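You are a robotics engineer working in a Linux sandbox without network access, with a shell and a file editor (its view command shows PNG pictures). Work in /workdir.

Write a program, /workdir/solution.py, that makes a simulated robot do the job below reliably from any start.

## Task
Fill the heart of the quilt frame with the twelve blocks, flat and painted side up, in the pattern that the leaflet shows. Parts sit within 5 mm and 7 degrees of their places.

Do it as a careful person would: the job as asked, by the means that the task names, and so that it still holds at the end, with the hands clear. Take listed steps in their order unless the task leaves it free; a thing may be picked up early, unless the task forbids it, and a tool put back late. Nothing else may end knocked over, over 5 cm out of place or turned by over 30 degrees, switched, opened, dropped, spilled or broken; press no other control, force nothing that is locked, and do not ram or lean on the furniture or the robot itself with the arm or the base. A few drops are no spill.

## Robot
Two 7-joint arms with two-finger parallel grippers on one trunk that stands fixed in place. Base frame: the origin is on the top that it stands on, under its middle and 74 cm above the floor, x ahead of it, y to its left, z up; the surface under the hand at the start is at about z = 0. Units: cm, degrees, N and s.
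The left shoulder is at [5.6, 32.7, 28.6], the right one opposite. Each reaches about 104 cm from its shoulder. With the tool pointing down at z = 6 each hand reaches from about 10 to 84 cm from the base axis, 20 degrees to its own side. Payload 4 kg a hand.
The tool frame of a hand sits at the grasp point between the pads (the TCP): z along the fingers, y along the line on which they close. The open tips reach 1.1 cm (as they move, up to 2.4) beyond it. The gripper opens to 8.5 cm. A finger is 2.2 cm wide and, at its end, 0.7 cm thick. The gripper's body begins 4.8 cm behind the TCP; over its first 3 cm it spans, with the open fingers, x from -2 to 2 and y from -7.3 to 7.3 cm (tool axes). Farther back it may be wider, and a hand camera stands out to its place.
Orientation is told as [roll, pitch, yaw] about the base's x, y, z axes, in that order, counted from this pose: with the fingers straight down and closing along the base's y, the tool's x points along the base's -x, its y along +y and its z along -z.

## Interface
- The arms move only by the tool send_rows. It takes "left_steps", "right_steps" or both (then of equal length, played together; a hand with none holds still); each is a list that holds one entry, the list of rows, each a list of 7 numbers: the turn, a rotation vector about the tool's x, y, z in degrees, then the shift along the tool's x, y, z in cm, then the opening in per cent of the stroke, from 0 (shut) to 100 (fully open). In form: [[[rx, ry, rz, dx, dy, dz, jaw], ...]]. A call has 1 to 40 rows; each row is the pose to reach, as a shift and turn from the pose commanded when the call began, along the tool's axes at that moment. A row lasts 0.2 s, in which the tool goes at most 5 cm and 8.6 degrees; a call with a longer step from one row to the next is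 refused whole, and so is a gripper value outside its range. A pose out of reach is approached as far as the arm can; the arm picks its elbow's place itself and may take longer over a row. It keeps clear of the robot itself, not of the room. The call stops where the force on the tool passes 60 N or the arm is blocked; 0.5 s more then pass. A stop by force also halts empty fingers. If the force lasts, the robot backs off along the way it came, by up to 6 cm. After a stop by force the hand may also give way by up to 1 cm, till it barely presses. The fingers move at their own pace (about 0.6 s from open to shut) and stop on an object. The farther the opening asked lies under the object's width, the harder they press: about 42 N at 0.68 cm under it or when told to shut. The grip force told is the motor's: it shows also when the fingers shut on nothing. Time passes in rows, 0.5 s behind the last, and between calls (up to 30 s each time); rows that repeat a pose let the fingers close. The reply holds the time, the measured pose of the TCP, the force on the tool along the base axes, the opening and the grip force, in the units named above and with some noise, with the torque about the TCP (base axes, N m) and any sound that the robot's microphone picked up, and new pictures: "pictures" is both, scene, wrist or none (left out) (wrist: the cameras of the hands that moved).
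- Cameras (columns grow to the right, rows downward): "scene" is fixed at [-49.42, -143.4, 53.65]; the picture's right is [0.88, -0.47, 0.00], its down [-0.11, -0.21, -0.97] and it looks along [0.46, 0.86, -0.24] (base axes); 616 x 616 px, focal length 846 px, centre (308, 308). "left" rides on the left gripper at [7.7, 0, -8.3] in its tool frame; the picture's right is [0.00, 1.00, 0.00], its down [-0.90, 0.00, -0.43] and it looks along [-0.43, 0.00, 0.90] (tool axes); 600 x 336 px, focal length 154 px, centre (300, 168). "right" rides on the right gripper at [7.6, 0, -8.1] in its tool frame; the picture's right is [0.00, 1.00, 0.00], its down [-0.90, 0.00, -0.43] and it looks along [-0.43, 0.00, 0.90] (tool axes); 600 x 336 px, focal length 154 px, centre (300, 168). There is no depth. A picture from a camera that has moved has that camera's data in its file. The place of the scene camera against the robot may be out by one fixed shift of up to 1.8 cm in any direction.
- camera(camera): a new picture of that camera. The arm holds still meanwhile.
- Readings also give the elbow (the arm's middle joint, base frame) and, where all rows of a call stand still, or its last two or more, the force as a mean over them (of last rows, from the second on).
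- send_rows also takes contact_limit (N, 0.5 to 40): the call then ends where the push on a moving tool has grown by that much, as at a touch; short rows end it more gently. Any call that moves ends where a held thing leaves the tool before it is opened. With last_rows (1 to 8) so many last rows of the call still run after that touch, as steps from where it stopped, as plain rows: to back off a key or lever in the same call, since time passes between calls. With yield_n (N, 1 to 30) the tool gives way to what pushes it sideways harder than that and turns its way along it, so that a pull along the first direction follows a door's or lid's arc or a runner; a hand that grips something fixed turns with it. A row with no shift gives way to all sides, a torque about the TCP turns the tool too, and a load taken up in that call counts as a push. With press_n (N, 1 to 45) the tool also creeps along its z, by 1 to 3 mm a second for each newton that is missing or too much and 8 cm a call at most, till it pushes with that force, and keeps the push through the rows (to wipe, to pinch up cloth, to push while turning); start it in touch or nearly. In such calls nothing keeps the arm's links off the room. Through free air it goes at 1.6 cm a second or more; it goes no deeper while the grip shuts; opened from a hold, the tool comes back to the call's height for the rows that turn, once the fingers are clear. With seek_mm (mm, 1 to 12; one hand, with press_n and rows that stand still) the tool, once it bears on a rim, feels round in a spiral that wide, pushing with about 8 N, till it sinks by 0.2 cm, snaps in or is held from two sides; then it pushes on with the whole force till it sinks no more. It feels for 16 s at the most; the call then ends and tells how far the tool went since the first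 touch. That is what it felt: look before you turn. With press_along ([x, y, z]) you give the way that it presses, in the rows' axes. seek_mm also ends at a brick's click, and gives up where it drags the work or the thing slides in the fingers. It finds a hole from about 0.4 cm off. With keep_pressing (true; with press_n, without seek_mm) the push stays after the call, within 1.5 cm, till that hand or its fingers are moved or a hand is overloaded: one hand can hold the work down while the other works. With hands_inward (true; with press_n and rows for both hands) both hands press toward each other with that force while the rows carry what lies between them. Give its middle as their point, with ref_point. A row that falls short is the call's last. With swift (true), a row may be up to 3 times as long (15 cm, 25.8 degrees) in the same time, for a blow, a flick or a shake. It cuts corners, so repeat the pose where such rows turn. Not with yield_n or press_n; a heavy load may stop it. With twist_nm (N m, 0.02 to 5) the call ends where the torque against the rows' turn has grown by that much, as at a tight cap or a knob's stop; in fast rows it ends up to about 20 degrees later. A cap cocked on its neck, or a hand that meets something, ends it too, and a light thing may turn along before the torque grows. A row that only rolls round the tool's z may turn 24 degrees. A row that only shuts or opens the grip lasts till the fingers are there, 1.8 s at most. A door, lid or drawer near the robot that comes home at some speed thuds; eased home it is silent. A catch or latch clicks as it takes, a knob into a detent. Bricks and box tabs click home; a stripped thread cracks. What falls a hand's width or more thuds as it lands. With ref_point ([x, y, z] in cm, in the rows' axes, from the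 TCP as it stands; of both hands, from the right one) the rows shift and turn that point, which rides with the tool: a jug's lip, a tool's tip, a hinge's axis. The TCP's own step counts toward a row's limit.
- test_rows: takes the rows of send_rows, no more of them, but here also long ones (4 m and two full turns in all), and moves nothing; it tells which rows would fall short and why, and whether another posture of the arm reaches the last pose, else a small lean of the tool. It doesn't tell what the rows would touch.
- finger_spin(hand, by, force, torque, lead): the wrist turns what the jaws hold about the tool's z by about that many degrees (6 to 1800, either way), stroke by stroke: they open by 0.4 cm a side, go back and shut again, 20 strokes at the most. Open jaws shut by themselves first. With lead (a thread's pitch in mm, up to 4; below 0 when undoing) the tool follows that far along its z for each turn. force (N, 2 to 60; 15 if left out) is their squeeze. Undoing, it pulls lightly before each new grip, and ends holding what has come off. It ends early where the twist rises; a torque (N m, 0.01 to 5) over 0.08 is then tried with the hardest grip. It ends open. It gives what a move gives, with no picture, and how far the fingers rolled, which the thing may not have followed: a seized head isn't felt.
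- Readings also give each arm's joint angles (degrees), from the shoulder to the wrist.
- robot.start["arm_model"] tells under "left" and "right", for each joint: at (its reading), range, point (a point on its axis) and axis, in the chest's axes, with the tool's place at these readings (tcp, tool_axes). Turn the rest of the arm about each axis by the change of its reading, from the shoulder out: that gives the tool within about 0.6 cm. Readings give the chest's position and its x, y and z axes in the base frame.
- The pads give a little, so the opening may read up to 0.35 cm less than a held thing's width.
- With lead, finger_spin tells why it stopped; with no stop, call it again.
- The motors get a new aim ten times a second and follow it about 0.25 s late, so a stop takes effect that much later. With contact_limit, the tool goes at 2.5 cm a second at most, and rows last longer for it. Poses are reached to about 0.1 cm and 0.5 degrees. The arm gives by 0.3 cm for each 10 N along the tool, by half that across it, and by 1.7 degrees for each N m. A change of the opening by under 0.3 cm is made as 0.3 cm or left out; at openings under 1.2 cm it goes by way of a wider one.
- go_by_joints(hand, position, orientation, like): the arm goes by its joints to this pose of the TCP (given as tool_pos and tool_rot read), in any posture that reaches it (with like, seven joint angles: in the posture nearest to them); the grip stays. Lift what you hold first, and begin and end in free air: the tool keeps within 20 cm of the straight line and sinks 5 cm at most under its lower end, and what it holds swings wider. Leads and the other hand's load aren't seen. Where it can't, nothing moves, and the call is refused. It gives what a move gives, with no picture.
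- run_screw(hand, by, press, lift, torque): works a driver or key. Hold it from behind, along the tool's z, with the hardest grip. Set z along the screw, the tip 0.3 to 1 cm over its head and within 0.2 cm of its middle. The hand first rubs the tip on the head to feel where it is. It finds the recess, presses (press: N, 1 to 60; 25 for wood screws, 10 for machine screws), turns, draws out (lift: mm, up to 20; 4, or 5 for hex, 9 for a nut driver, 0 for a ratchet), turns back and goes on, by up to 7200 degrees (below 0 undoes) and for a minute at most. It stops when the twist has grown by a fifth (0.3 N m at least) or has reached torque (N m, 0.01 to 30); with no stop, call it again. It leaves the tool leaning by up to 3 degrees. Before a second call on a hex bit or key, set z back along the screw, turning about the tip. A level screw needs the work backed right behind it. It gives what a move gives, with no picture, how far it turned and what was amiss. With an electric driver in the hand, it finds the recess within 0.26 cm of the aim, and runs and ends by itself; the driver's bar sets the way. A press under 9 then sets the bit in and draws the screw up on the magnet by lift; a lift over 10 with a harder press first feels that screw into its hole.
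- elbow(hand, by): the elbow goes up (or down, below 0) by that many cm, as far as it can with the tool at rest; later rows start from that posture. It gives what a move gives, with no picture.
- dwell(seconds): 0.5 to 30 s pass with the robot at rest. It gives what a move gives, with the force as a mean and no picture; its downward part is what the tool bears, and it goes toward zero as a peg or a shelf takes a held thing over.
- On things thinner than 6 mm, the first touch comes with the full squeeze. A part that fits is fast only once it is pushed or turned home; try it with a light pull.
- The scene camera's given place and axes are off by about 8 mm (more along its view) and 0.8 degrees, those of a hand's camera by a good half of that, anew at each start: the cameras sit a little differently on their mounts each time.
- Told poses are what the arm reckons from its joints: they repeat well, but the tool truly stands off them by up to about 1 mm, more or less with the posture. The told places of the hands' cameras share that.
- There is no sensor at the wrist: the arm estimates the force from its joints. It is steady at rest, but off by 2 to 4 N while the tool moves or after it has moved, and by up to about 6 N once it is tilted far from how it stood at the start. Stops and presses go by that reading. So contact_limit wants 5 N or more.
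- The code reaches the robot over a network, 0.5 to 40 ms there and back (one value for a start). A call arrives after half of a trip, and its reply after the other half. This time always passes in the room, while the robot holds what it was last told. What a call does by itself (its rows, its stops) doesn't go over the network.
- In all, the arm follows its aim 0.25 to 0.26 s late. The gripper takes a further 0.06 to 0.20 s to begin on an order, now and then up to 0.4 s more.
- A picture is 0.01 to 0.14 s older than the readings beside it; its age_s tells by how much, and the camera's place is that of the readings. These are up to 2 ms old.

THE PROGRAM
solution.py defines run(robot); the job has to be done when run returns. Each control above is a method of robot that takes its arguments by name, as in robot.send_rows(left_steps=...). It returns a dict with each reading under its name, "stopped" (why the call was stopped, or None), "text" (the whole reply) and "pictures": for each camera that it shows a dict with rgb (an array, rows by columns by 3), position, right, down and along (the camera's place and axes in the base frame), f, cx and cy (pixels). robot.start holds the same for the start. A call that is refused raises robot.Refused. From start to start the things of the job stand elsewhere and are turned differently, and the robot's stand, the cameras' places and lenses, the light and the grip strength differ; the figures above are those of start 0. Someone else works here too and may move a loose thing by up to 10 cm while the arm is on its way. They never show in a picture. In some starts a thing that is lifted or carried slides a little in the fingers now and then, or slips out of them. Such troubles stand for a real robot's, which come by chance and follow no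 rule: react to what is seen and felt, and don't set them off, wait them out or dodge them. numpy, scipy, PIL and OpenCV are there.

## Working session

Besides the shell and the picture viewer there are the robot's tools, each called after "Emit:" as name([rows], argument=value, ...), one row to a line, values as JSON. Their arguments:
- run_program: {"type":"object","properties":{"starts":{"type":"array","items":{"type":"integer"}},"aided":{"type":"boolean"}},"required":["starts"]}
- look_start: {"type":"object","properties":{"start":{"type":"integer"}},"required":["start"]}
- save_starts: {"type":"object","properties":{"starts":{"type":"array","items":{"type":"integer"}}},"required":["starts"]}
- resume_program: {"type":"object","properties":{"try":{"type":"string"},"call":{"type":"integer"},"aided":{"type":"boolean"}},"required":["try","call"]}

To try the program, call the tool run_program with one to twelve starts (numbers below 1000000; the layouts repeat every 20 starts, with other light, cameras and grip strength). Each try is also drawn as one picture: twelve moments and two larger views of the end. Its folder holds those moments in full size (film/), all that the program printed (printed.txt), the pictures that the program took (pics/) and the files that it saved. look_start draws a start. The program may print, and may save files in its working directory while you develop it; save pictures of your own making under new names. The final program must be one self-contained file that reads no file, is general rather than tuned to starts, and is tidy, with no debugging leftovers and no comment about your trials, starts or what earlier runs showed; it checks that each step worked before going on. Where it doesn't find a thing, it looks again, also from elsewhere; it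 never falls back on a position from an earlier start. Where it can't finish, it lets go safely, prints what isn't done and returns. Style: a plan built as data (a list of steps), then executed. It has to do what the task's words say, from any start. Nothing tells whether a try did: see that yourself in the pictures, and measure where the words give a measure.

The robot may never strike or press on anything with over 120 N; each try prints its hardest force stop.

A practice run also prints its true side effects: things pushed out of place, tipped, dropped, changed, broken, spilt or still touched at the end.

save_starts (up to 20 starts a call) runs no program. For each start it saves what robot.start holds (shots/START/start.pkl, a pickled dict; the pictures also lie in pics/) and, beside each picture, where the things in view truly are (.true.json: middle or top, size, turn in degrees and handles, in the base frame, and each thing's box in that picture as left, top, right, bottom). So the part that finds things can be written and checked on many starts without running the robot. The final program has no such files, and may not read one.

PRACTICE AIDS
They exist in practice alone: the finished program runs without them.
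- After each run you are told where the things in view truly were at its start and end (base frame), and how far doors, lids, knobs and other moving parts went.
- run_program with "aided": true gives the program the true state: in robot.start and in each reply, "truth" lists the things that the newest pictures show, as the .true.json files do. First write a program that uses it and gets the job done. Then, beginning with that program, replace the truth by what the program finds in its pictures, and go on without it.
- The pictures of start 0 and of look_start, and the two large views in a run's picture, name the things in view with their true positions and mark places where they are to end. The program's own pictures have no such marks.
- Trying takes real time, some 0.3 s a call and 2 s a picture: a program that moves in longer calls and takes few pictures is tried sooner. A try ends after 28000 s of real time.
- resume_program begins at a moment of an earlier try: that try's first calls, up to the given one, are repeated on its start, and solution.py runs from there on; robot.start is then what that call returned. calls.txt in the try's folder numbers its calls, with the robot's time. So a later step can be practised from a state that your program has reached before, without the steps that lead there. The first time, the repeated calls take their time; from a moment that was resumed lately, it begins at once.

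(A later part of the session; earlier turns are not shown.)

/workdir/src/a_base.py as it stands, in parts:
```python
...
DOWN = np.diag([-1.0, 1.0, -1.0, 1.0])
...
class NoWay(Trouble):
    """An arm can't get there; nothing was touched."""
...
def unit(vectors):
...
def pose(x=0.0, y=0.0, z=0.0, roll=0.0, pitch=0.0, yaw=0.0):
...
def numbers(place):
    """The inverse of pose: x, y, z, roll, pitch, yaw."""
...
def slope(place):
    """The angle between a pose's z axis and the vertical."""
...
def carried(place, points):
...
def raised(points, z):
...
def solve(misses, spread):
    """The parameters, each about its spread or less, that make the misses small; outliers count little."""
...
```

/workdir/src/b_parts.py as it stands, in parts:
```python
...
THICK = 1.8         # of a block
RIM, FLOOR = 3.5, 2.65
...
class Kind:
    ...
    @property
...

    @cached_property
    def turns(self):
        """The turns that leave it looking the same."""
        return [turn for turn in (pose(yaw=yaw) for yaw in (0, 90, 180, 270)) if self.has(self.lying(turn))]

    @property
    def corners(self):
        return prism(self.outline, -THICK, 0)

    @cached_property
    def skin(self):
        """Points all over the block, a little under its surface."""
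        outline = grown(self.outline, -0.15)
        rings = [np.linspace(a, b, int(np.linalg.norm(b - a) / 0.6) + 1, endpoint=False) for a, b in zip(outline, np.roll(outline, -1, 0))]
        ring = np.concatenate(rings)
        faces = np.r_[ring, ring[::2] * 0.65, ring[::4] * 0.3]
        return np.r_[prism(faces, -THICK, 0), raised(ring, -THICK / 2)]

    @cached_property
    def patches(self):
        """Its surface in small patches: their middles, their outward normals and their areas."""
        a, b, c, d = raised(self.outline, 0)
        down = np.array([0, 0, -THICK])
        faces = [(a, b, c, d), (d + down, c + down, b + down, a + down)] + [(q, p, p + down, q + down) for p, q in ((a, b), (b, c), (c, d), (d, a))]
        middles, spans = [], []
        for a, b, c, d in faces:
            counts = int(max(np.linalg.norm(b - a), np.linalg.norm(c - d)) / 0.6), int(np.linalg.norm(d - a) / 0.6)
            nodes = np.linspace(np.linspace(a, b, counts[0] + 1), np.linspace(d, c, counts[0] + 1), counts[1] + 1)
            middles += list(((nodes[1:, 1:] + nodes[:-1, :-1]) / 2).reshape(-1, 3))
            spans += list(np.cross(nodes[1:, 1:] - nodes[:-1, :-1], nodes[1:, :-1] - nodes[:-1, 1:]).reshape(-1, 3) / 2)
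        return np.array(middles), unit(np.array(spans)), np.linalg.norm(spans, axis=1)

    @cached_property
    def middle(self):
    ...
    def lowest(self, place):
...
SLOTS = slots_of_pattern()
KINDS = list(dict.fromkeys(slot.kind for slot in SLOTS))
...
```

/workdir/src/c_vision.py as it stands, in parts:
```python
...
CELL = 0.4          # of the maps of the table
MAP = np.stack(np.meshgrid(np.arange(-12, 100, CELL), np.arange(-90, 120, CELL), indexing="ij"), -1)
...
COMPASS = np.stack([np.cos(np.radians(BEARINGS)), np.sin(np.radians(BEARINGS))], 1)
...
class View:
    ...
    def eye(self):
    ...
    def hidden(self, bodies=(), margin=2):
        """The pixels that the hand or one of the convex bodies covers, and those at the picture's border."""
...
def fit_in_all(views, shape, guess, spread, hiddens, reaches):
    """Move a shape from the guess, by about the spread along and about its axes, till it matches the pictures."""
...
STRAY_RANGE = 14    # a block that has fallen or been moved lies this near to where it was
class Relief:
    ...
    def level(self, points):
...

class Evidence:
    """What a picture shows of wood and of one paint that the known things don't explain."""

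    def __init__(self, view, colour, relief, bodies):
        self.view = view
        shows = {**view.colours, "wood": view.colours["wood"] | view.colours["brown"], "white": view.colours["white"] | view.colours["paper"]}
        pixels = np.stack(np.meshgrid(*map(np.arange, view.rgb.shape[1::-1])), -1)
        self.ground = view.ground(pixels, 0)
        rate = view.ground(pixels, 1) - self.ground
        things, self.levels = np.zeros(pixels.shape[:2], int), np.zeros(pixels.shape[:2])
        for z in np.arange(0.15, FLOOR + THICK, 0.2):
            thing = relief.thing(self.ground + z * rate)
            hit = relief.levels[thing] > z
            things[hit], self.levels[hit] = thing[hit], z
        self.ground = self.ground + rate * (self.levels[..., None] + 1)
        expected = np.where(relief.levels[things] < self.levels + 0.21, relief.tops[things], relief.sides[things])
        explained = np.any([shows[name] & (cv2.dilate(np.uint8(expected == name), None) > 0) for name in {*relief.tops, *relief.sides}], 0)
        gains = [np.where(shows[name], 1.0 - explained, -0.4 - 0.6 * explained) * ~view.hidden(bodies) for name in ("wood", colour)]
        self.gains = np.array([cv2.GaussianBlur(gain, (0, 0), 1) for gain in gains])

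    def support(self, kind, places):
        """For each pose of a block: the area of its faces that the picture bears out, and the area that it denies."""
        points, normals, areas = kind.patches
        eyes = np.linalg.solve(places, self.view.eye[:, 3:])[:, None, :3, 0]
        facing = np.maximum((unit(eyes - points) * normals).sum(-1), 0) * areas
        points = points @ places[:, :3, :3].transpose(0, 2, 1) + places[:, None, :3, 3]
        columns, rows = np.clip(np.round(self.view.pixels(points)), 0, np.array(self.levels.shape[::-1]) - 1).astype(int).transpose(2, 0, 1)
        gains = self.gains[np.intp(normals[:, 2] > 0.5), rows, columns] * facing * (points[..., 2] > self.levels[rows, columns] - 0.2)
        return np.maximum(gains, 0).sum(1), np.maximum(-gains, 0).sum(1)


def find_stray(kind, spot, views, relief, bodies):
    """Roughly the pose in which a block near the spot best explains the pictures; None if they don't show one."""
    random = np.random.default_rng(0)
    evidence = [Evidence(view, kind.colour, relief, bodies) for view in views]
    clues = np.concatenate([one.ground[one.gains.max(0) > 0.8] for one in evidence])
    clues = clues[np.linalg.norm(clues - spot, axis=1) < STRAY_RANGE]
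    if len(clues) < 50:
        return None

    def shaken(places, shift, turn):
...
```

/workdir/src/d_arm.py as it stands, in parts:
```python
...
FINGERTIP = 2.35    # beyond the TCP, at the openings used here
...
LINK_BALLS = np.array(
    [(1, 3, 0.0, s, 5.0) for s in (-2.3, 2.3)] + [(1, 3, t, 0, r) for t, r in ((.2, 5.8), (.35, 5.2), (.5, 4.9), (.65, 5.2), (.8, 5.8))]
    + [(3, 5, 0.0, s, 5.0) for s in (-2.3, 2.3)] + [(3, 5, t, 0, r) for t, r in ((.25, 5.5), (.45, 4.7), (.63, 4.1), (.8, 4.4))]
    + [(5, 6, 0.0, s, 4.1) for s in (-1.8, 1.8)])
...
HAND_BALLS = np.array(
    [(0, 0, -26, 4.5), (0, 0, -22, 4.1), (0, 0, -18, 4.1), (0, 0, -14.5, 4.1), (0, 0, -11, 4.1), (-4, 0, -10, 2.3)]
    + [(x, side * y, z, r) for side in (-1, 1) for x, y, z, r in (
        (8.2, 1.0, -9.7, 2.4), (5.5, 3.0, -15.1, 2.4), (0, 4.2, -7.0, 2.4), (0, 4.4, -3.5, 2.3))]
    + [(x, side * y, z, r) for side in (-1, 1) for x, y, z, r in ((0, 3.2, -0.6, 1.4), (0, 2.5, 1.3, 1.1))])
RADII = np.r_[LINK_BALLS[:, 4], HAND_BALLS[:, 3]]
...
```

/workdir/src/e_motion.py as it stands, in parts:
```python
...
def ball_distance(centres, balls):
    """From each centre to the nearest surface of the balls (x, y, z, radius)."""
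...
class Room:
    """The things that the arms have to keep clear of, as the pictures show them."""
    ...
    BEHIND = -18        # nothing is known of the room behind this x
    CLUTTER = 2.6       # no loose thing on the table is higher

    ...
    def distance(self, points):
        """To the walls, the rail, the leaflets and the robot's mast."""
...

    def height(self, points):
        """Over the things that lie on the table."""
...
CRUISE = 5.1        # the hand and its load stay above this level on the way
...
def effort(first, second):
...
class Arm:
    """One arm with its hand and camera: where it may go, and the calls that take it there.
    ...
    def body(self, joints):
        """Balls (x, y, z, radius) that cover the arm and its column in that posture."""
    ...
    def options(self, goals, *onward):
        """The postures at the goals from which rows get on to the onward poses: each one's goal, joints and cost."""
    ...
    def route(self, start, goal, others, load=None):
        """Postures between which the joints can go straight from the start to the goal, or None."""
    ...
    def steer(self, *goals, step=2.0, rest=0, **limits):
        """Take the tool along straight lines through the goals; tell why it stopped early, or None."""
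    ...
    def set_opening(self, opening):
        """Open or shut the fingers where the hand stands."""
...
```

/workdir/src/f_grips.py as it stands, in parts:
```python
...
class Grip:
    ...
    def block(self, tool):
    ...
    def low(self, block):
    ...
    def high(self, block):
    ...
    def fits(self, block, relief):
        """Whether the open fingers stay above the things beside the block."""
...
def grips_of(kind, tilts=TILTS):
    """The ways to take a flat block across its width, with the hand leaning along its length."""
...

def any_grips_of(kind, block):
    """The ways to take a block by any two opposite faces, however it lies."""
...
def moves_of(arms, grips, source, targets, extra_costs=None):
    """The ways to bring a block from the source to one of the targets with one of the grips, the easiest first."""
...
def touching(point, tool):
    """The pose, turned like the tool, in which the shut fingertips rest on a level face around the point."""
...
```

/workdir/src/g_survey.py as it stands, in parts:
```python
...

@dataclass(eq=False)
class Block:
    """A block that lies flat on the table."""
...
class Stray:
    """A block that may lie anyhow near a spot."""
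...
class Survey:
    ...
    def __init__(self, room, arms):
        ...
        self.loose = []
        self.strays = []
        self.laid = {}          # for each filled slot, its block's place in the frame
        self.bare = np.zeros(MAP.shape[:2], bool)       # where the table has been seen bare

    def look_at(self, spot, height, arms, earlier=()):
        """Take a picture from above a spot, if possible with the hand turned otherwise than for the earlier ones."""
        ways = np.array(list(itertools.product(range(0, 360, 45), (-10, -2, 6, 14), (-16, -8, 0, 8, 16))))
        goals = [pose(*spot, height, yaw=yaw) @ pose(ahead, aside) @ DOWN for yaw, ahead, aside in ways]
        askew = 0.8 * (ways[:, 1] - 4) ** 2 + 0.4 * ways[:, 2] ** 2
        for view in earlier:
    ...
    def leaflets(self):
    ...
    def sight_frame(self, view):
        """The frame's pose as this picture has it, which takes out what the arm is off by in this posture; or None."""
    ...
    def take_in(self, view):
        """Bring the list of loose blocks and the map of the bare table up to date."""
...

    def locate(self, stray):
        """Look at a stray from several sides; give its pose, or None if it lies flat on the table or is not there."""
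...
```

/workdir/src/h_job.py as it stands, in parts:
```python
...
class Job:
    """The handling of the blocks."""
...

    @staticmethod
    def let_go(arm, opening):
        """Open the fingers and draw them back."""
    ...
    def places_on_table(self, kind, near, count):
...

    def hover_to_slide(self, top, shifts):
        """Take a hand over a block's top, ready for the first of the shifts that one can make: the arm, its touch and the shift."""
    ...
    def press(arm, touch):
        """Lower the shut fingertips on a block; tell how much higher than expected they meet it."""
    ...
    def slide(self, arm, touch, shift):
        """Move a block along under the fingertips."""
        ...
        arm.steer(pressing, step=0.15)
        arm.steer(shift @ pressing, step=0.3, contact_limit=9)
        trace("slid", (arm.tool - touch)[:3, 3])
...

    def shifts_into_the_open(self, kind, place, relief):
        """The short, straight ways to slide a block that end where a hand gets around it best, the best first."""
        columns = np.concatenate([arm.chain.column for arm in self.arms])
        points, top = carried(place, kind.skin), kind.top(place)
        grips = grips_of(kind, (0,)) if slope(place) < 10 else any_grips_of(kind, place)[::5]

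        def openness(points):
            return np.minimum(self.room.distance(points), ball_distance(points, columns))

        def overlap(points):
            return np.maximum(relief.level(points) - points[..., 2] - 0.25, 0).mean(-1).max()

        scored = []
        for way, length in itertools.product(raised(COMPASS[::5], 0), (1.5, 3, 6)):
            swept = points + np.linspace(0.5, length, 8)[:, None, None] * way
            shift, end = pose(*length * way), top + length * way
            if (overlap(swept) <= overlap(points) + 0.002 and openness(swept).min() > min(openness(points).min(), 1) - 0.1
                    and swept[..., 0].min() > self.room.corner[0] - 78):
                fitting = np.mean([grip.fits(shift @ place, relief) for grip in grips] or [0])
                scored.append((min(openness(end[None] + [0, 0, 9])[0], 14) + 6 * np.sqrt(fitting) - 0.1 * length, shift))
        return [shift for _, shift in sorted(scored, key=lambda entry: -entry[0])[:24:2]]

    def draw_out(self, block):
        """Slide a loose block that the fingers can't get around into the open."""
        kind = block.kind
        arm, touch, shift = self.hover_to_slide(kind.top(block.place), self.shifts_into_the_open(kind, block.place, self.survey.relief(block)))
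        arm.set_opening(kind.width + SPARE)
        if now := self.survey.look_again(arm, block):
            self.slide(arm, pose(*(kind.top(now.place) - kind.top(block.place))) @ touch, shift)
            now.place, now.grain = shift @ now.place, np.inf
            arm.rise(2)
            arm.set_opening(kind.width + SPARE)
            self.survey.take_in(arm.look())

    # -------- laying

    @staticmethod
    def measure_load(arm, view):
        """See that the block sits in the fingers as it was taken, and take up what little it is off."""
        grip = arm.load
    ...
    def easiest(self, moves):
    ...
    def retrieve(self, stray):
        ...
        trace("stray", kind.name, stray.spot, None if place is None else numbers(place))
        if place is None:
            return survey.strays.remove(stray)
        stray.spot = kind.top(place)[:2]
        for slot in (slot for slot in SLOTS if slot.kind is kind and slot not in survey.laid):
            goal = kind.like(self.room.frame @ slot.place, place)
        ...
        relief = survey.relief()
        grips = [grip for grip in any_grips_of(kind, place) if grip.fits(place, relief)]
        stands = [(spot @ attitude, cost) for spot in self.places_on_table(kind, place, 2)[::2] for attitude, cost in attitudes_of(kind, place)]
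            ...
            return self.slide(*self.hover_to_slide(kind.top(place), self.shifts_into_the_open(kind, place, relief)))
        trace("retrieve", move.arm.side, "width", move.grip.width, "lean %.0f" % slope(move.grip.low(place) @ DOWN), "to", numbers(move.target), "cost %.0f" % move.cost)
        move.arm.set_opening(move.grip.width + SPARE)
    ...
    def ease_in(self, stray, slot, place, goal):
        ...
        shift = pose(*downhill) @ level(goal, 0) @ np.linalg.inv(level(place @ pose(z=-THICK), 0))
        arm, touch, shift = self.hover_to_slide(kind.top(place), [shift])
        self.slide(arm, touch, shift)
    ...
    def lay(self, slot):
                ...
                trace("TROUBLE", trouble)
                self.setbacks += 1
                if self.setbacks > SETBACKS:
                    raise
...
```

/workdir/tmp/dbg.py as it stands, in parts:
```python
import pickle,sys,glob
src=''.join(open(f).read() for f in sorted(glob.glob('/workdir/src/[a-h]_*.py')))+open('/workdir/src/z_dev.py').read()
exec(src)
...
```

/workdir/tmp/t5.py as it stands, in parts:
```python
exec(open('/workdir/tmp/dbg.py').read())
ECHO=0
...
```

```bash
cd /workdir && export OMP_NUM_THREADS=1 OPENBLAS_NUM_THREADS=1 && cp -r src tmp/src_v2 && python3 - <<'E'
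p='/workdir/src/b_parts.py'; s=open(p).read()
a=s.index('    @cached_property\n    def patches'); b=s.index('    @cached_property\n    def middle')
s=s[:a]+'''    @cached_property
    def faces(self):
        """The corners of its faces, anticlockwise from outside."""
        a, b, c, d = raised(self.outline, 0)
        down = np.array([0, 0, -THICK])
        sides = [(q, p, p + down, q + down) for p, q in ((a, b), (b, c), (c, d), (d, a))]
        return np.array([(a, b, c, d), (d + down, c + down, b + down, a + down), *sides])

    @cached_property
    def patches(self):
        """Its surface in small patches: their middles, their outward normals and their areas."""
        middles, spans = [], []
        for a, b, c, d in self.faces:
            counts = int(max(np.linalg.norm(b - a), np.linalg.norm(c - d)) / 0.6), int(np.linalg.norm(d - a) / 0.6)
            nodes = np.linspace(np.linspace(a, b, counts[0] + 1), np.linspace(d, c, counts[0] + 1), counts[1] + 1)
            middles += list(((nodes[1:, 1:] + nodes[:-1, :-1]) / 2).reshape(-1, 3))
            spans += list(np.cross(nodes[1:, 1:] - nodes[:-1, :-1], nodes[1:, :-1] - nodes[:-1, 1:]).reshape(-1, 3) / 2)
        return np.array(middles), unit(np.array(spans)), np.linalg.norm(spans, axis=1)

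    @cached_property
    def borders(self):
        """The borders of its faces in short pieces: their middles, their faces' outward normals and their lengths."""
        pieces = []
        for face in self.faces:
            normal = unit(np.cross(face[1] - face[0], face[3] - face[0]))
            for a, b in zip(face, np.roll(face, -1, 0)):
                length = np.linalg.norm(b - a)
                count = round(length / 0.6)
                pieces += [(a + (b - a) * (i + 0.5) / count, normal, length / count) for i in range(count)]
        return tuple(map(np.array, zip(*pieces)))

'''+s[b:]
open(p,'w').write(s)

p='/workdir/src/c_vision.py'; s=open(p).read()
a=s.index('class Evidence:'); 
s=s[:a]+'''class Evidence:
    """What a picture shows of wood, of one paint and of sharp edges that the known things don't explain."""

    def __init__(self, view, colour, relief, bodies):
        self.view = view
        pixels = np.stack(np.meshgrid(*map(np.arange, view.rgb.shape[1::-1])), -1)
        ground = view.ground(pixels, 0)
        rate = view.ground(pixels, 1) - ground
        things, self.levels = np.zeros(pixels.shape[:2], int), np.zeros(pixels.shape[:2])
        for z in np.arange(0.05, FLOOR + THICK, 0.1):
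            thing = relief.thing(ground + z * rate)
            hit = relief.levels[thing] > z
            things[hit], self.levels[hit] = thing[hit], z
        on_top, visible = relief.levels[things] < self.levels + 0.11, ~view.hidden(bodies)

        shows = {**view.colours, "wood": view.colours["wood"] | view.colours["brown"],
                 "white": view.colours["white"] | view.colours["paper"]}
        expected = np.where(on_top, relief.tops[things], relief.sides[things])
        explained = np.any([shows[name] & (cv2.dilate(np.uint8(expected == name), None) > 0)
                            for name in {*relief.tops, *relief.sides}], 0)
        self.wood, self.paint = (cv2.GaussianBlur(np.where(shows[name], 1.0 - explained, -0.4 - 0.6 * explained) * visible, (0, 0), 1)
                                 for name in ("wood", colour))

        light = np.log(view.rgb.sum(-1) + 12)
        fine, coarse = (np.hypot(*np.gradient(cv2.GaussianBlur(light, (0, 0), blur))) for blur in (0.8, 2.5))
        known = cv2.morphologyEx(np.uint8(2 * things + on_top), cv2.MORPH_GRADIENT, np.ones((5, 5), np.uint8)) > 0
        lines = np.clip((fine - coarse - 0.004) / 0.012, 0, 1) * (visible & ~known)
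        self.lines = np.minimum(cv2.GaussianBlur(lines, (0, 0), 1) + cv2.GaussianBlur(lines, (0, 0), 3), 1.2)

        telling = (np.maximum(self.wood, self.paint) > 0.8) | (shows["wood"] & (self.lines > 0.6))
        self.clues = (ground + rate * (self.levels[..., None] + 1))[telling]

    def shown(self, places, points, normals):
        """For points on a block's faces in each pose: their pixels, and how squarely they face the eye; 0 if hidden."""
        eyes = np.linalg.solve(places, self.view.eye[:, 3:])[:, None, :3, 0]
        facing = np.maximum((unit(eyes - points) * normals).sum(-1), 0)
        points = points @ places[:, :3, :3].transpose(0, 2, 1) + places[:, None, :3, 3]
        pixels = np.clip(np.round(self.view.pixels(points))[..., ::-1], 0, np.array(self.levels.shape) - 1).astype(int)
        pixels = pixels[..., 0], pixels[..., 1]
        return pixels, facing * (points[..., 2] > self.levels[pixels] - 0.2)

    def support(self, kind, places):
        """For each pose of a block: the area that the picture bears out, the area that it denies, and the edges' length it shows."""
        points, normals, areas = kind.patches
        pixels, facing = self.shown(places, points, normals)
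        gains = np.where(normals[:, 2] > 0.5, self.paint[pixels], self.wood[pixels]) * facing * areas
        points, normals, lengths = kind.borders
        pixels, facing = self.shown(places, points, normals)
        return np.maximum(gains, 0).sum(1), np.maximum(-gains, 0).sum(1), ((self.lines[pixels] - 0.2) * facing) @ lengths


def find_stray(kind, spot, views, relief, bodies):
    """Roughly the pose in which a block near the spot best explains the pictures; None if they don't show one."""
    random = np.random.default_rng(0)
    evidence = [Evidence(view, kind.colour, relief, bodies) for view in views]
    clues = np.concatenate([one.clues for one in evidence])
    clues = clues[np.linalg.norm(clues - spot, axis=1) < STRAY_RANGE]
    if len(clues) < 30:
        return None

    def shaken(places, shift, turn):
        shakes = np.tile(np.eye(4), (len(places), 1, 1))
        shakes[:, :3, :3] = Rotation.from_rotvec(random.normal(0, turn, (len(places), 3)), degrees=True).as_matrix()
        shakes[:, :3, 3] = random.normal(0, shift, (len(places), 3))
        return places @ pose(*kind.middle) @ shakes @ pose(*-kind.middle)

    def sunk(places):
        points = kind.skin @ places[:, :3, :3].transpose(0, 2, 1) + places[:, None, :3, 3]
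        return (relief.level(points) - points[..., 2]).max(1)

    def support(places):
        return np.mean([one.support(kind, places) for one in evidence], 0)

    def scores(places):
        borne_out, denied, edges = support(places)
        return borne_out - denied + 0.5 * edges - 1.5 * np.clip(abs(sunk(places)) - 0.15, 0, 1)

    attitudes = [pose(), pose(roll=180)] * 2 + [pose(roll=90), pose(roll=-90), pose(pitch=90), pose(pitch=-90)]
    places = shaken(np.array([pose(*clue, yaw=random.uniform(0, 360)) @ attitudes[i % 8] @ pose(*-kind.middle)
                              for i, clue in enumerate(random.choice(clues, 4000))]), 0.8, 10)
    places[:, 2, 3] += sunk(places)
    values = np.concatenate([scores(some) for some in np.split(places, 10)])
    for count, size in zip(np.geomspace(120, 8, 36).astype(int), np.geomspace(1, 0.15, 36)):
        places, values = places[np.argsort(-values)[:count]], -np.sort(-values)[:count]
        tried = shaken(np.repeat(places, 600 // count, 0), 0.35 * size, 10 * size)
        results = scores(tried).reshape(count, -1)
        better = results.max(1) > values
        places[better] = tried.reshape(count, -1, 4, 4)[np.arange(count), results.argmax(1)][better]
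        values = np.maximum(values, results.max(1))
    best = places[np.argmax(values)]
    borne_out, denied, edges = support(best[None])[:, 0]
    trace("   rough", numbers(best), "borne %.1f denied %.1f edges %.1f sunk %.2f" % (borne_out, denied, edges, sunk(best[None])[0]), len(clues), np.sort(values)[::-1][[0, -1]])
    return best if borne_out + 0.5 * edges > max(2, 3 * denied) else None
'''
open(p,'w').write(s)
E
cat > tmp/q.py <<'E'
exec(open('/workdir/tmp/dbg.py').read())
A=[]; _fs=find_stray
def find_stray(*a): A.append(a); raise End
job,r=replay((14,24),75)
ECHO=1; t0=time.time(); p=_fs(*A[0]); print(time.time()-t0, carried(p,A[0][0].middle))
kind,spot,views,relief,bodies=A[0]
for k in KINDS[::2]: print(k.name); _fs(k,np.array([28,-8]),views,relief,bodies)
def wire(im,v,kind,p,k=1):
    for f in kind.faces: cv2.polylines(im,[np.round((v.pixels(carried(p,f))+.5)*k-.5).astype(np.int32)],True,(0,255,0),1)
    return im
ims=[]
for v in views:
    e=Evidence(v,kind.colour,relief,bodies); ims+=[wire(draw(v,k=1),v,kind,p)]+[np.uint8(np.stack([g*100+128]*3,-1)) for g in (e.wood,e.lines)]
grid(ims,3)
E
python3 tmp/q.py
```

```text
[73]    rough [ 41.98   7.43   3.01 169.72   7.35   8.32] borne 0.0 denied 0.0 edges 14.6 sunk 0.09 4242 [7.3  7.25]
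3.0560293197631836 [42.07  7.61  3.89]
pink long wedge
[73]    rough [  18.49    1.23   11.22 -101.5   -33.02   13.86] borne 0.0 denied 1.2 edges 1.3 sunk -8.20 229 [-2.02 -2.58]
white square
[73]    rough [ 19.34  -2.35   3.84  44.77 -45.27  22.08] borne 0.0 denied 2.0 edges -1.0 sunk 0.06 229 [-2.52 -2.6 ]
teal wide slant
[73]    rough [ 19.25  -1.14   4.13 136.73 -42.71  11.77] borne 0.0 denied 1.8 edges -1.2 sunk 0.03 229 [-2.42 -2.54]
red short wedge
[73]    rough [  16.63   -3.22    3.68 -111.95   34.5  -160.59] borne 0.0 denied 1.8 edges -1.5 sunk 0.10 229 [-2.49 -2.55]
pink slim slant
[73]    rough [ 17.52   0.39   2.97 -76.2  -39.28  14.96] borne 0.0 denied 1.4 edges -0.8 sunk 0.06 229 [-1.74 -1.8 ]
```

View /workdir/tmp/a.png

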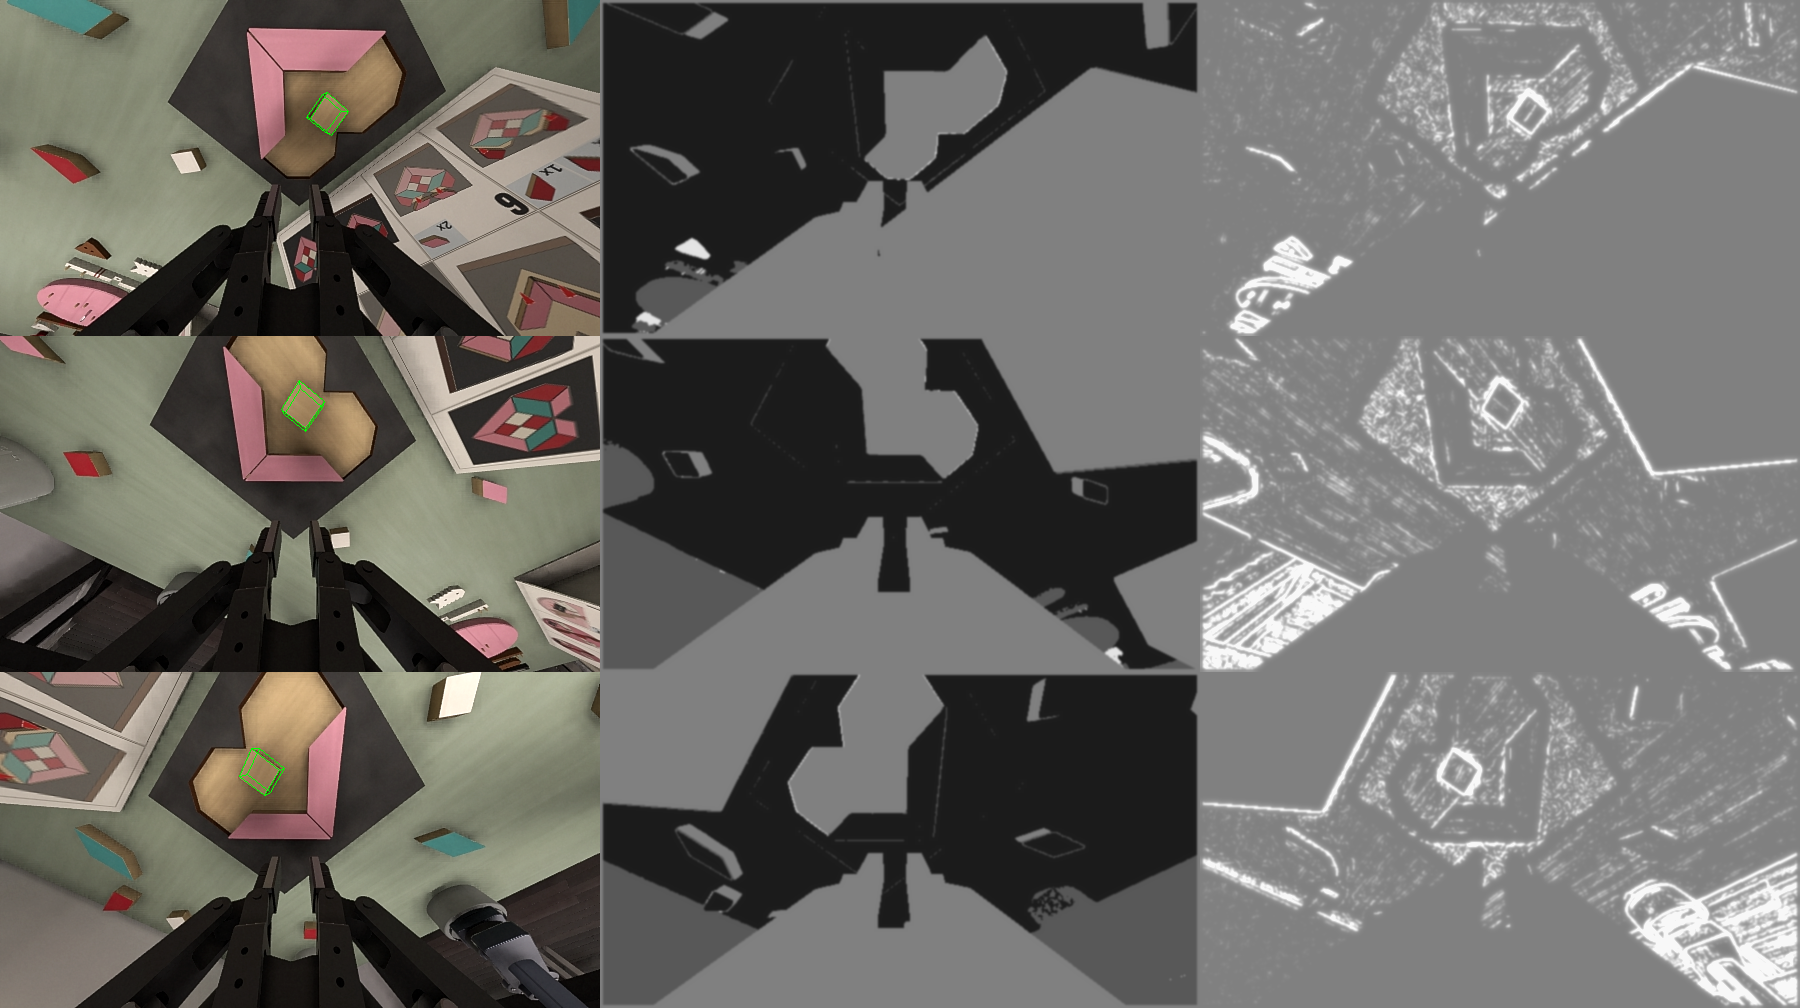

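```bash
cd /workdir && export OMP_NUM_THREADS=1 OPENBLAS_NUM_THREADS=1 && python3 - <<'E'
p='/workdir/src/c_vision.py'; s=open(p).read()
s=s.replace("light = np.log(view.rgb.sum(-1) + 12)","light = np.log(view.rgb.sum(-1) + 120)")
s=s.replace("np.clip((fine - coarse - 0.004) / 0.012, 0, 1)","np.clip((fine - coarse - 0.004) / 0.02, 0, 1)")
s=s.replace("self.lines = np.minimum(cv2.GaussianBlur(lines, (0, 0), 1) + cv2.GaussianBlur(lines, (0, 0), 3), 1.2)","self.lines = cv2.GaussianBlur(lines, (0, 0), 0.8) + cv2.GaussianBlur(lines, (0, 0), 3)")
s=s.replace('''        return borne_out - denied + 0.5 * edges - 1.5 * np.clip(abs(sunk(places)) - 0.15, 0, 1)
''','''        middles = places @ np.r_[kind.middle, 1]
        lofty = np.clip(middles[:, 2] - relief.level(middles) - THICK / 2, 0, 1)
        return borne_out - denied + 0.5 * edges - 3 * np.clip(abs(sunk(places)) - 0.15, 0, 1) - 1.5 * lofty
''')
open(p,'w').write(s)

p='/workdir/src/g_survey.py'; s=open(p).read()
s=s.replace("def look_at(self, spot, height, arms, earlier=()):\n        \"\"\"Take a picture from above a spot, if possible with the hand turned otherwise than for the earlier ones.\"\"\"",
"def look_at(self, spot, height, arms, earlier=(), slant=0):\n        \"\"\"Take a picture from about slant cm beside a spot, if possible with the hand turned otherwise than for the earlier ones.\"\"\"")
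s=s.replace("0.4 * ways[:, 2] ** 2","(0.4 + 0.1 * slant) * (ways[:, 2] - slant) ** 2")
a=s.index('    def locate(')
s=s[:a]+'''    def lacks(self, kind):
        """Whether a block of that kind is not accounted for."""
        known = [*self.loose, *self.laid, *(arm.load for arm in self.arms if arm.load)]
        return sum(thing.kind is kind for thing in known) < sum(slot.kind is kind for slot in SLOTS)

    def locate(self, stray):
        """Look at a stray from several sides; give its pose, or None if it lies flat on the table or is not there."""
        kind, views = stray.kind, []

        def refined(guess, bodies):
            sightings = fit_in_all(views, kind, guess, (0.5, 0.5, 0.5, 8, 8, 8), [view.hidden(bodies) for view in views], (5, 3, 1.5))
            shares = sorted(seen.agreement for seen in sightings)
            trace("   refined", numbers(guess), numbers(sightings[0].place), np.array(shares), sightings[0].doubt)
            return sightings[0].place if shares[-2] > 0.65 and sightings[0].doubt[:3].max() < 0.1 else None

        def flat(place):
            return place is not None and slope(place) < 6 and abs(place[2, 3] - THICK) < 0.35

        def doubtful(block):
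            return block.kind is kind and np.linalg.norm(block.place[:2, 3] - stray.spot) < STRAY_RANGE

        known = sum(block.kind is kind for block in self.loose)
        for height in (15, 14, 13):
            views.append(self.look_at(stray.spot, height, self.arms, views, slant=8))
            if np.linalg.norm(stray.spot - self.room.frame[:2, 3]) < 20:
                self.sight_frame(views[-1])
            self.take_in(views[-1])
            if len(views) > 1:
                self.loose = [block for block in self.loose if not doubtful(block) or flat(refined(block.place, self.room.bodies()))]
                if not self.lacks(kind):
                    return None
        rough = find_stray(kind, stray.spot, views, self.relief(), self.leaflets())
        if rough is None:
            return None
        place = refined(rough, self.leaflets()) if slope(rough) < 50 else None
        if flat(place):
            self.loose.append(Block(kind, level(place, THICK)))
            return None
        return rough if place is None else place
'''
s=s.replace("        known = sum(block.kind is kind for block in self.loose)\n","")
open(p,'w').write(s)
E
python3 - <<'E'
exec(open('/workdir/tmp/dbg.py').read())
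for i,b in enumerate(HAND_BALLS): print(i+len(LINK_BALLS)-len(RADII),b)
E
git -C /workdir status 2>/dev/null | head -1; grep -n "BUT_FINGERS" src/*.py tmp/src_v1/*.py | cut -c1-200
```

```text
-18 [  0.    0.  -26.    4.5]
-17 [  0.    0.  -22.    4.1]
-16 [  0.    0.  -18.    4.1]
-15 [  0.    0.  -14.5   4.1]
-14 [  0.    0.  -11.    4.1]
-13 [ -4.    0.  -10.    2.3]
-12 [ 8.2 -1.  -9.7  2.4]
-11 [  5.5  -3.  -15.1   2.4]
-10 [ 0.  -4.2 -7.   2.4]
-9 [ 0.  -4.4 -3.5  2.3]
-8 [ 8.2  1.  -9.7  2.4]
-7 [  5.5   3.  -15.1   2.4]
-6 [ 0.   4.2 -7.   2.4]
-5 [ 0.   4.4 -3.5  2.3]
-4 [ 0.  -3.2 -0.6  1.4]
-3 [ 0.  -2.5  1.3  1.1]
-2 [ 0.   3.2 -0.6  1.4]
-1 [0.  2.5 1.3 1.1]
src/d_arm.py:20:UPPER_ARM, BEYOND_FOREARM, BUT_FINGERS = slice(7), slice(13, None), slice(-8)
src/e_motion.py:108:        gaps[:, BUT_FINGERS] = np.minimum(gaps, self.room.height(centres) - RADII)[:, BUT_FINGERS]
tmp/src_v1/d_arm.py:18:UPPER_ARM, BEYOND_FOREARM, BUT_FINGERS = slice(7), slice(13, None), slice(-8)
tmp/src_v1/e_motion.py:104:        gaps[:, BUT_FINGERS] = np.minimum(gaps, self.room.height(centres) - RADII)[:, BUT_FINGERS]
```

```bash
cd /workdir && export OMP_NUM_THREADS=1 OPENBLAS_NUM_THREADS=1 && python3 - <<'E'
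p='/workdir/src/d_arm.py'; s=open(p).read()
a=s.index("    + [(x, side * y, z, r) for side in (-1, 1) for x, y, z, r in (\n"); b=s.index("RADII =")
s=s[:a]+'''    + [(x, side * y, z, r) for x, y, z, r in [(8.2, 1.0, -9.7, 2.4), (5.5, 3.0, -15.1, 2.4), (0, 4.2, -7.0, 2.4),
                                              (0, 4.4, -3.5, 2.3), (0, 3.2, -0.6, 1.4), (0, 2.5, 1.3, 1.1)] for side in (-1, 1)])
'''+s[b:]
s=s.replace("slice(-8)","slice(-4)")
open(p,'w').write(s)

p='/workdir/src/f_grips.py'; s=open(p).read()
a=s.index("def any_grips_of("); b=s.index("@dataclass(eq=False)\nclass Move")
s=s[:a]+'''def any_grips_of(kind, block, relief):
    """The ways to take a block by any two opposite faces, however it lies."""
    pairs = [(np.eye(4), kind.width), (pose(roll=90), THICK)] + [(pose(yaw=90), kind.width)] * (len(kind.turns) == 4)
    grips = []
    for (axes, width), pitch, yaw in itertools.product(pairs, range(0, 360, 15), (0, 180)):
        towards = pose(z=-THICK / 2) @ axes @ pose(pitch=pitch) @ pose(yaw=yaw)
        surface = 1 / abs(towards[:3, 2] / [abs(kind.outline[:, 0]).min(), kind.width / 2, THICK / 2]).max()
        lean = slope(block @ towards)
        if lean < 70 and surface < 2.4:
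            deepest_first = (Grip(kind, towards @ pose(z=surface - depth + FINGERTIP) @ DOWN, width, 0.03 * lean ** 2 + cost)
                             for depth, cost in ((1.0, 0), (0.7, 20), (0.45, 60)))
            grips += itertools.islice((grip for grip in deepest_first if grip.fits(block, relief)), 1)
    return grips


def attitudes_of(kind):
    """The ways to stand a block on the table. Each costs the more, the farther from flat the block then comes to rest."""
    attitudes = [(pose(), 0), (pose(roll=180), 2500)]
    for axis, side, angle in itertools.product(("roll", "pitch"), (1, -1), (25, 45, 55, 65, 75, 92, 105)):
        lean = pose(**{axis: side * angle})
        corners = carried(lean, kind.corners - kind.middle)
        falls_back = corners[np.argmin(corners[:, 2]), :2] @ unit(lean[:2, 2]) > 0.2
        if falls_back:
            attitudes.append((lean, 0.12 * angle ** 2 if angle < 90 else 10 * angle))
    return [(lifted(lean, -kind.lowest(lean)), cost) for lean, cost in attitudes]


'''+s[b:]
open(p,'w').write(s)

p='/workdir/src/g_survey.py'; s=open(p).read()
s=s.replace("        self.strays = []\n","        self.strays = []\n        self.lost = []          # strays that have been looked for in vain\n")
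s=s.replace('''        return sum(thing.kind is kind for thing in known) < sum(slot.kind is kind for slot in SLOTS)
''','''        return sum(thing.kind is kind for thing in known) < sum(slot.kind is kind for slot in SLOTS)

    def recall_lost(self):
        self.strays += [stray for stray in self.lost if self.lacks(stray.kind)]
        self.lost = []
''')
open(p,'w').write(s)

p='/workdir/src/h_job.py'; s=open(p).read()
a=s.index("    def hover_to_slide("); b=s.index("    @staticmethod\n    def press(")
s=s[:a]+'''    def hover_to_slide(self, tops, shifts):
        """Take a hand over a block, ready for the first of the shifts that one can make: the arm, its touch and the shift.

        The first of the points on the block's top is over its middle; the others serve only for pulling.
        """
        tools = [pose(pitch=lean, yaw=yaw) @ DOWN for yaw in range(0, 360, 15) for lean in (0, 12, -12, 25, -25, 40, 55, 65)]
        touches = np.array([touching(top, tool) for top in tops for tool in tools])
        highs, offsets = lifted(touches, max(CRUISE + 1.5 - tops[0][2], 2)), np.repeat(tops - tops[0], len(tools), 0)
        awkward = 600 * (1 + touches[:, 2, 2]) + 20 * np.linalg.norm(offsets, axis=1)
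        usable = [(arm, np.unique(arm.options(highs, touches)[0])) for arm in self.arms]
        for shift in shifts:
            moved, choices = shift @ touches, []
            pulling = (offsets * unit((moved - touches)[:, :3, 3])).sum(1) >= 0.7 * np.linalg.norm(offsets, axis=1)
            for arm, some in usable:
                some = some[pulling[some]]
                which, joints, costs = arm.options(highs[some], touches[some], (touches + moved)[some] / 2, moved[some])
                choices += zip(costs + 0.3 * effort(joints, arm.joints) + awkward[some[which]], itertools.repeat(arm), joints, some[which])
            for _, arm, joints, which in sorted(choices, key=lambda choice: choice[0])[:30:6]:
                with suppress(NoWay):
                    arm.set_opening(0)
                    arm.travel(joints)
                    trace("slide", arm.side, tops[0], offsets[which], (moved - touches)[which, :3, 3], "lean %.0f" % slope(touches[which] @ DOWN), joints.round())
                    return arm, touches[which], shift
        raise NoWay("no hand gets at the block")

'''+s[b:]
s=s.replace("arm.steer(shift @ pressing, step=0.3, contact_limit=9)","arm.steer(shift @ pressing, step=0.4, contact_limit=20)")
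a=s.index("    def shifts_into_the_open("); b=s.index("    # -------- laying")
s=s[:a]+'''    def shifts_into_the_open(self, kind, place, relief):
        """The straight ways to slide a block, first those after which a hand takes it most easily."""
        columns = np.concatenate([arm.chain.column for arm in self.arms])
        points, top = carried(place, kind.skin), kind.top(place)

        def openness(points):
            return np.minimum(self.room.distance(points), ball_distance(points, columns))

        def overlap(points):
            return np.maximum(relief.level(points) - points[..., 2] - 0.25, 0).mean(-1).max()

        def ease(place):
            if slope(place) > 10:
                grips = any_grips_of(kind, place, relief)[::3]
            else:
                grips = [grip for grip in grips_of(kind, (0, 20, -20, 42)) if grip.fits(place, relief)]
            ways = [arm.options([grip.high(place) for grip in grips], [grip.low(place) for grip in grips]) for arm in self.arms]
            return min([700] + [grips[i].cost + cost for which, _, costs in ways for i, cost in zip(which, costs)])

        scored = []
        for way, length in itertools.product(raised(COMPASS[::5], 0), (1.5, 4, 8, 14)):
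            swept = points + np.linspace(0.5, length, 12)[:, None, None] * way
            if (overlap(swept) <= overlap(points) + 0.002 and openness(swept).min() > min(openness(points).min(), 1) - 0.1
                    and self.room.on_table(swept).all()):
                shift = pose(*length * way)
                scored.append((ease(shift @ place) - 8 * min(openness(top[None] + length * way + [0, 0, 9])[0], 14) + 3 * length, shift))
        return [shift for _, shift in sorted(scored, key=lambda entry: entry[0])]

    def draw_out(self, block):
        """Slide a loose block that the fingers can't get around into the open."""
        kind, place = block.kind, block.place
        ends = [raised(kind.middle[:2] * 0.35 + corner * 0.65, 0) for corner in kind.outline if abs(corner[0]) > 3]
        shifts = self.shifts_into_the_open(kind, place, self.survey.relief(block))
        arm, touch, shift = self.hover_to_slide(np.array([kind.top(place), *(carried(place, end) for end in ends)]), shifts)
        self.slide(arm, touch, shift)
        self.survey.loose.remove(block)
        self.survey.strays.append(Stray(kind, (shift @ place)[:2, 3]))

'''+s[b:]
s=s.replace('''        if place is None:
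            return survey.strays.remove(stray)
''','''        if place is None:
            survey.lost += [stray] * survey.lacks(kind)
            return survey.strays.remove(stray)
''')
a=s.index("        grips = [grip for grip in any_grips_of(kind, place) if"); b=s.index("        trace(\"retrieve\"")
s=s[:a]+'''        stands = [(spot @ attitude, cost) for spot in self.places_on_table(kind, place, 2)[::2] for attitude, cost in attitudes_of(kind)]
        move = self.easiest(moves_of(self.arms, any_grips_of(kind, place, relief), place,
                                     [lifted(stand, Room.CLUTTER) for stand, _ in stands], [cost for _, cost in stands]))
        if not move:
            return self.slide(*self.hover_to_slide(kind.top(place)[None], self.shifts_into_the_open(kind, place, relief)))
'''+s[b:]
s=s.replace("self.hover_to_slide(kind.top(place), [shift])","self.hover_to_slide(kind.top(place)[None], [shift])")
s=s.replace('''                self.setbacks += 1
''','''                self.survey.recall_lost()
                self.setbacks += 1
''')
open(p,'w').write(s)

p='/workdir/src/e_motion.py'; s=open(p).read()
s=s.replace('''    def height(self, points):''','''    def on_table(self, points):
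        beyond = points[..., :2] - self.corner
        return (beyond[..., 0] > -self.TABLE_DEPTH) & (beyond.max(-1) < 0)

    def height(self, points):''')
s=s.replace("    CLUTTER = 2.6 ","    TABLE_DEPTH = 78    # from the back wall, but for a margin\n    CLUTTER = 2.6 ")
open(p,'w').write(s)
E
grep -n "beyond\[..., 0\] > -80" src/g_survey.py; cat > tmp/q.py <<'E'
exec(open('/workdir/tmp/dbg.py').read().replace("glob.glob('/workdir/src/[a-h]_*.py')","glob.glob('/workdir/src/[a-h]_*.py')"))
for k in KINDS[::2]+KINDS[1:2]: print(k.name,[(tuple(numbers(a)[3:5].round().astype(int).tolist()) if abs(slope(a))<90 else round(slope(a)),int(c)) for a,c in attitudes_of(k)])
def stop(s,b): raise End
_d=Job.draw_out; Job.draw_out=stop
job,r=replay((14,30),45); sv=job.survey
b=[b for b in sv.loose if b.kind is KINDS[0]][0]
# where does the table end?
t=sv.bare.sum(1)*CELL; print('table from',MAP[:,0,0][np.argmax(t>10)],job.room.corner)
ECHO=1; t0=time.time()
sh=job.shifts_into_the_open(b.kind,b.place,sv.relief(b)); print([s[:2,3] for s in sh],time.time()-t0)
Arm.set_opening=lambda *a:None
def travel(s,j):
    if not s.route(s.joints,j,s.other.body(s.other.home)): print('no route'); raise NoWay('')
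Arm.travel=travel; Job.slide=lambda *a:None
_d(job,b); print(time.time()-t0)
E
python3 tmp/q.py
```

```text
214:        area = (beyond[..., 0] > -80) & (beyond[..., 1] > -105) & (beyond.max(-1) < 0)
pink long wedge [((0, 0), 0), (180, 2500), ((25, 0), 75), ((45, 0), 243), (92, 920), (105, 1050), ((-25, 0), 75), ((-45, 0), 243), ((-55, 0), 363), (92, 920), (105, 1050), ((0, 25), 75), ((0, 45), 243), ((0, 55), 363), ((0, 65), 507), ((0, 75), 675), (92, 920), ((0, -25), 75), ((0, -45), 243), ((0, -55), 363), ((0, -65), 507), ((0, -75), 675), (92, 920)]
white square [((0, 0), 0), (180, 2500), ((25, 0), 75), ((45, 0), 243), ((55, 0), 363), (92, 920), (105, 1050), ((-25, 0), 75), ((-45, 0), 243), ((-55, 0), 363), (92, 920), (105, 1050), ((0, 25), 75), ((0, 45), 243), ((0, 55), 363), (92, 920), (105, 1050), ((0, -25), 75), ((0, -45), 243), ((0, -55), 363), (92, 920), (105, 1050)]
teal wide slant [((0, 0), 0), (180, 2500), ((25, 0), 75), ((45, 0), 243), ((55, 0), 363), (92, 920), (105, 1050), ((-25, 0), 75), ((-45, 0), 243), ((-55, 0), 363), (92, 920), (105, 1050), ((0, 25), 75), ((0, 45), 243), ((0, 55), 363), ((0, 65), 507), ((0, 75), 675), (92, 920), ((0, -25), 75), ((0, -45), 243), ((0, -55), 363), ((0, -65), 507), ((0, -75), 675), (92, 920)]
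red short wedge [((0, 0), 0), (180, 2500), ((25, 0), 75), ((45, 0), 243), (92, 920), (105, 1050), ((-25, 0), 75), ((-45, 0), 243), ((-55, 0), 363), (92, 920), (105, 1050), ((0, 25), 75), ((0, 45), 243), ((0, 55), 363), ((0, 65), 507), (92, 920), (105, 1050), ((0, -25), 75), ((0, -45), 243), ((0, -55), 363), ((0, -65), 507), (92, 920)]
pink slim slant [((0, 0), 0), (180, 2500), ((25, 0), 75), (92, 920), (105, 1050), ((-25, 0), 75), (92, 920), (105, 1050), ((0, 25), 75), ((0, 45), 243), ((0, 55), 363), ((0, 65), 507), (92, 920), ((0, -25), 75), ((0, -45), 243), ((0, -55), 363), ((0, -65), 507), (92, 920)]
red square [((0, 0), 0), (180, 2500), ((25, 0), 75), ((45, 0), 243), ((55, 0), 363), (92, 920), (105, 1050), ((-25, 0), 75), ((-45, 0), 243), ((-55, 0), 363), (92, 920), (105, 1050), ((0, 25), 75), ((0, 45), 243), ((0, 55), 363), (92, 920), (105, 1050), ((0, -25), 75), ((0, -45), 243), ((0, -55), 363), (92, 920), (105, 1050)]
DIVERGED at 12 camera go_by_jointsTraceback (most recent call last):
  File "/workdir/tmp/q.py", line 6, in <module>
    b=[b for b in sv.loose if b.kind is KINDS[0]][0]
      ~~~~~~~~~~~~~~~~~~~~~~~~~~~~~~~~~~~~~~~~~~~^^^
IndexError: list index out of range
```

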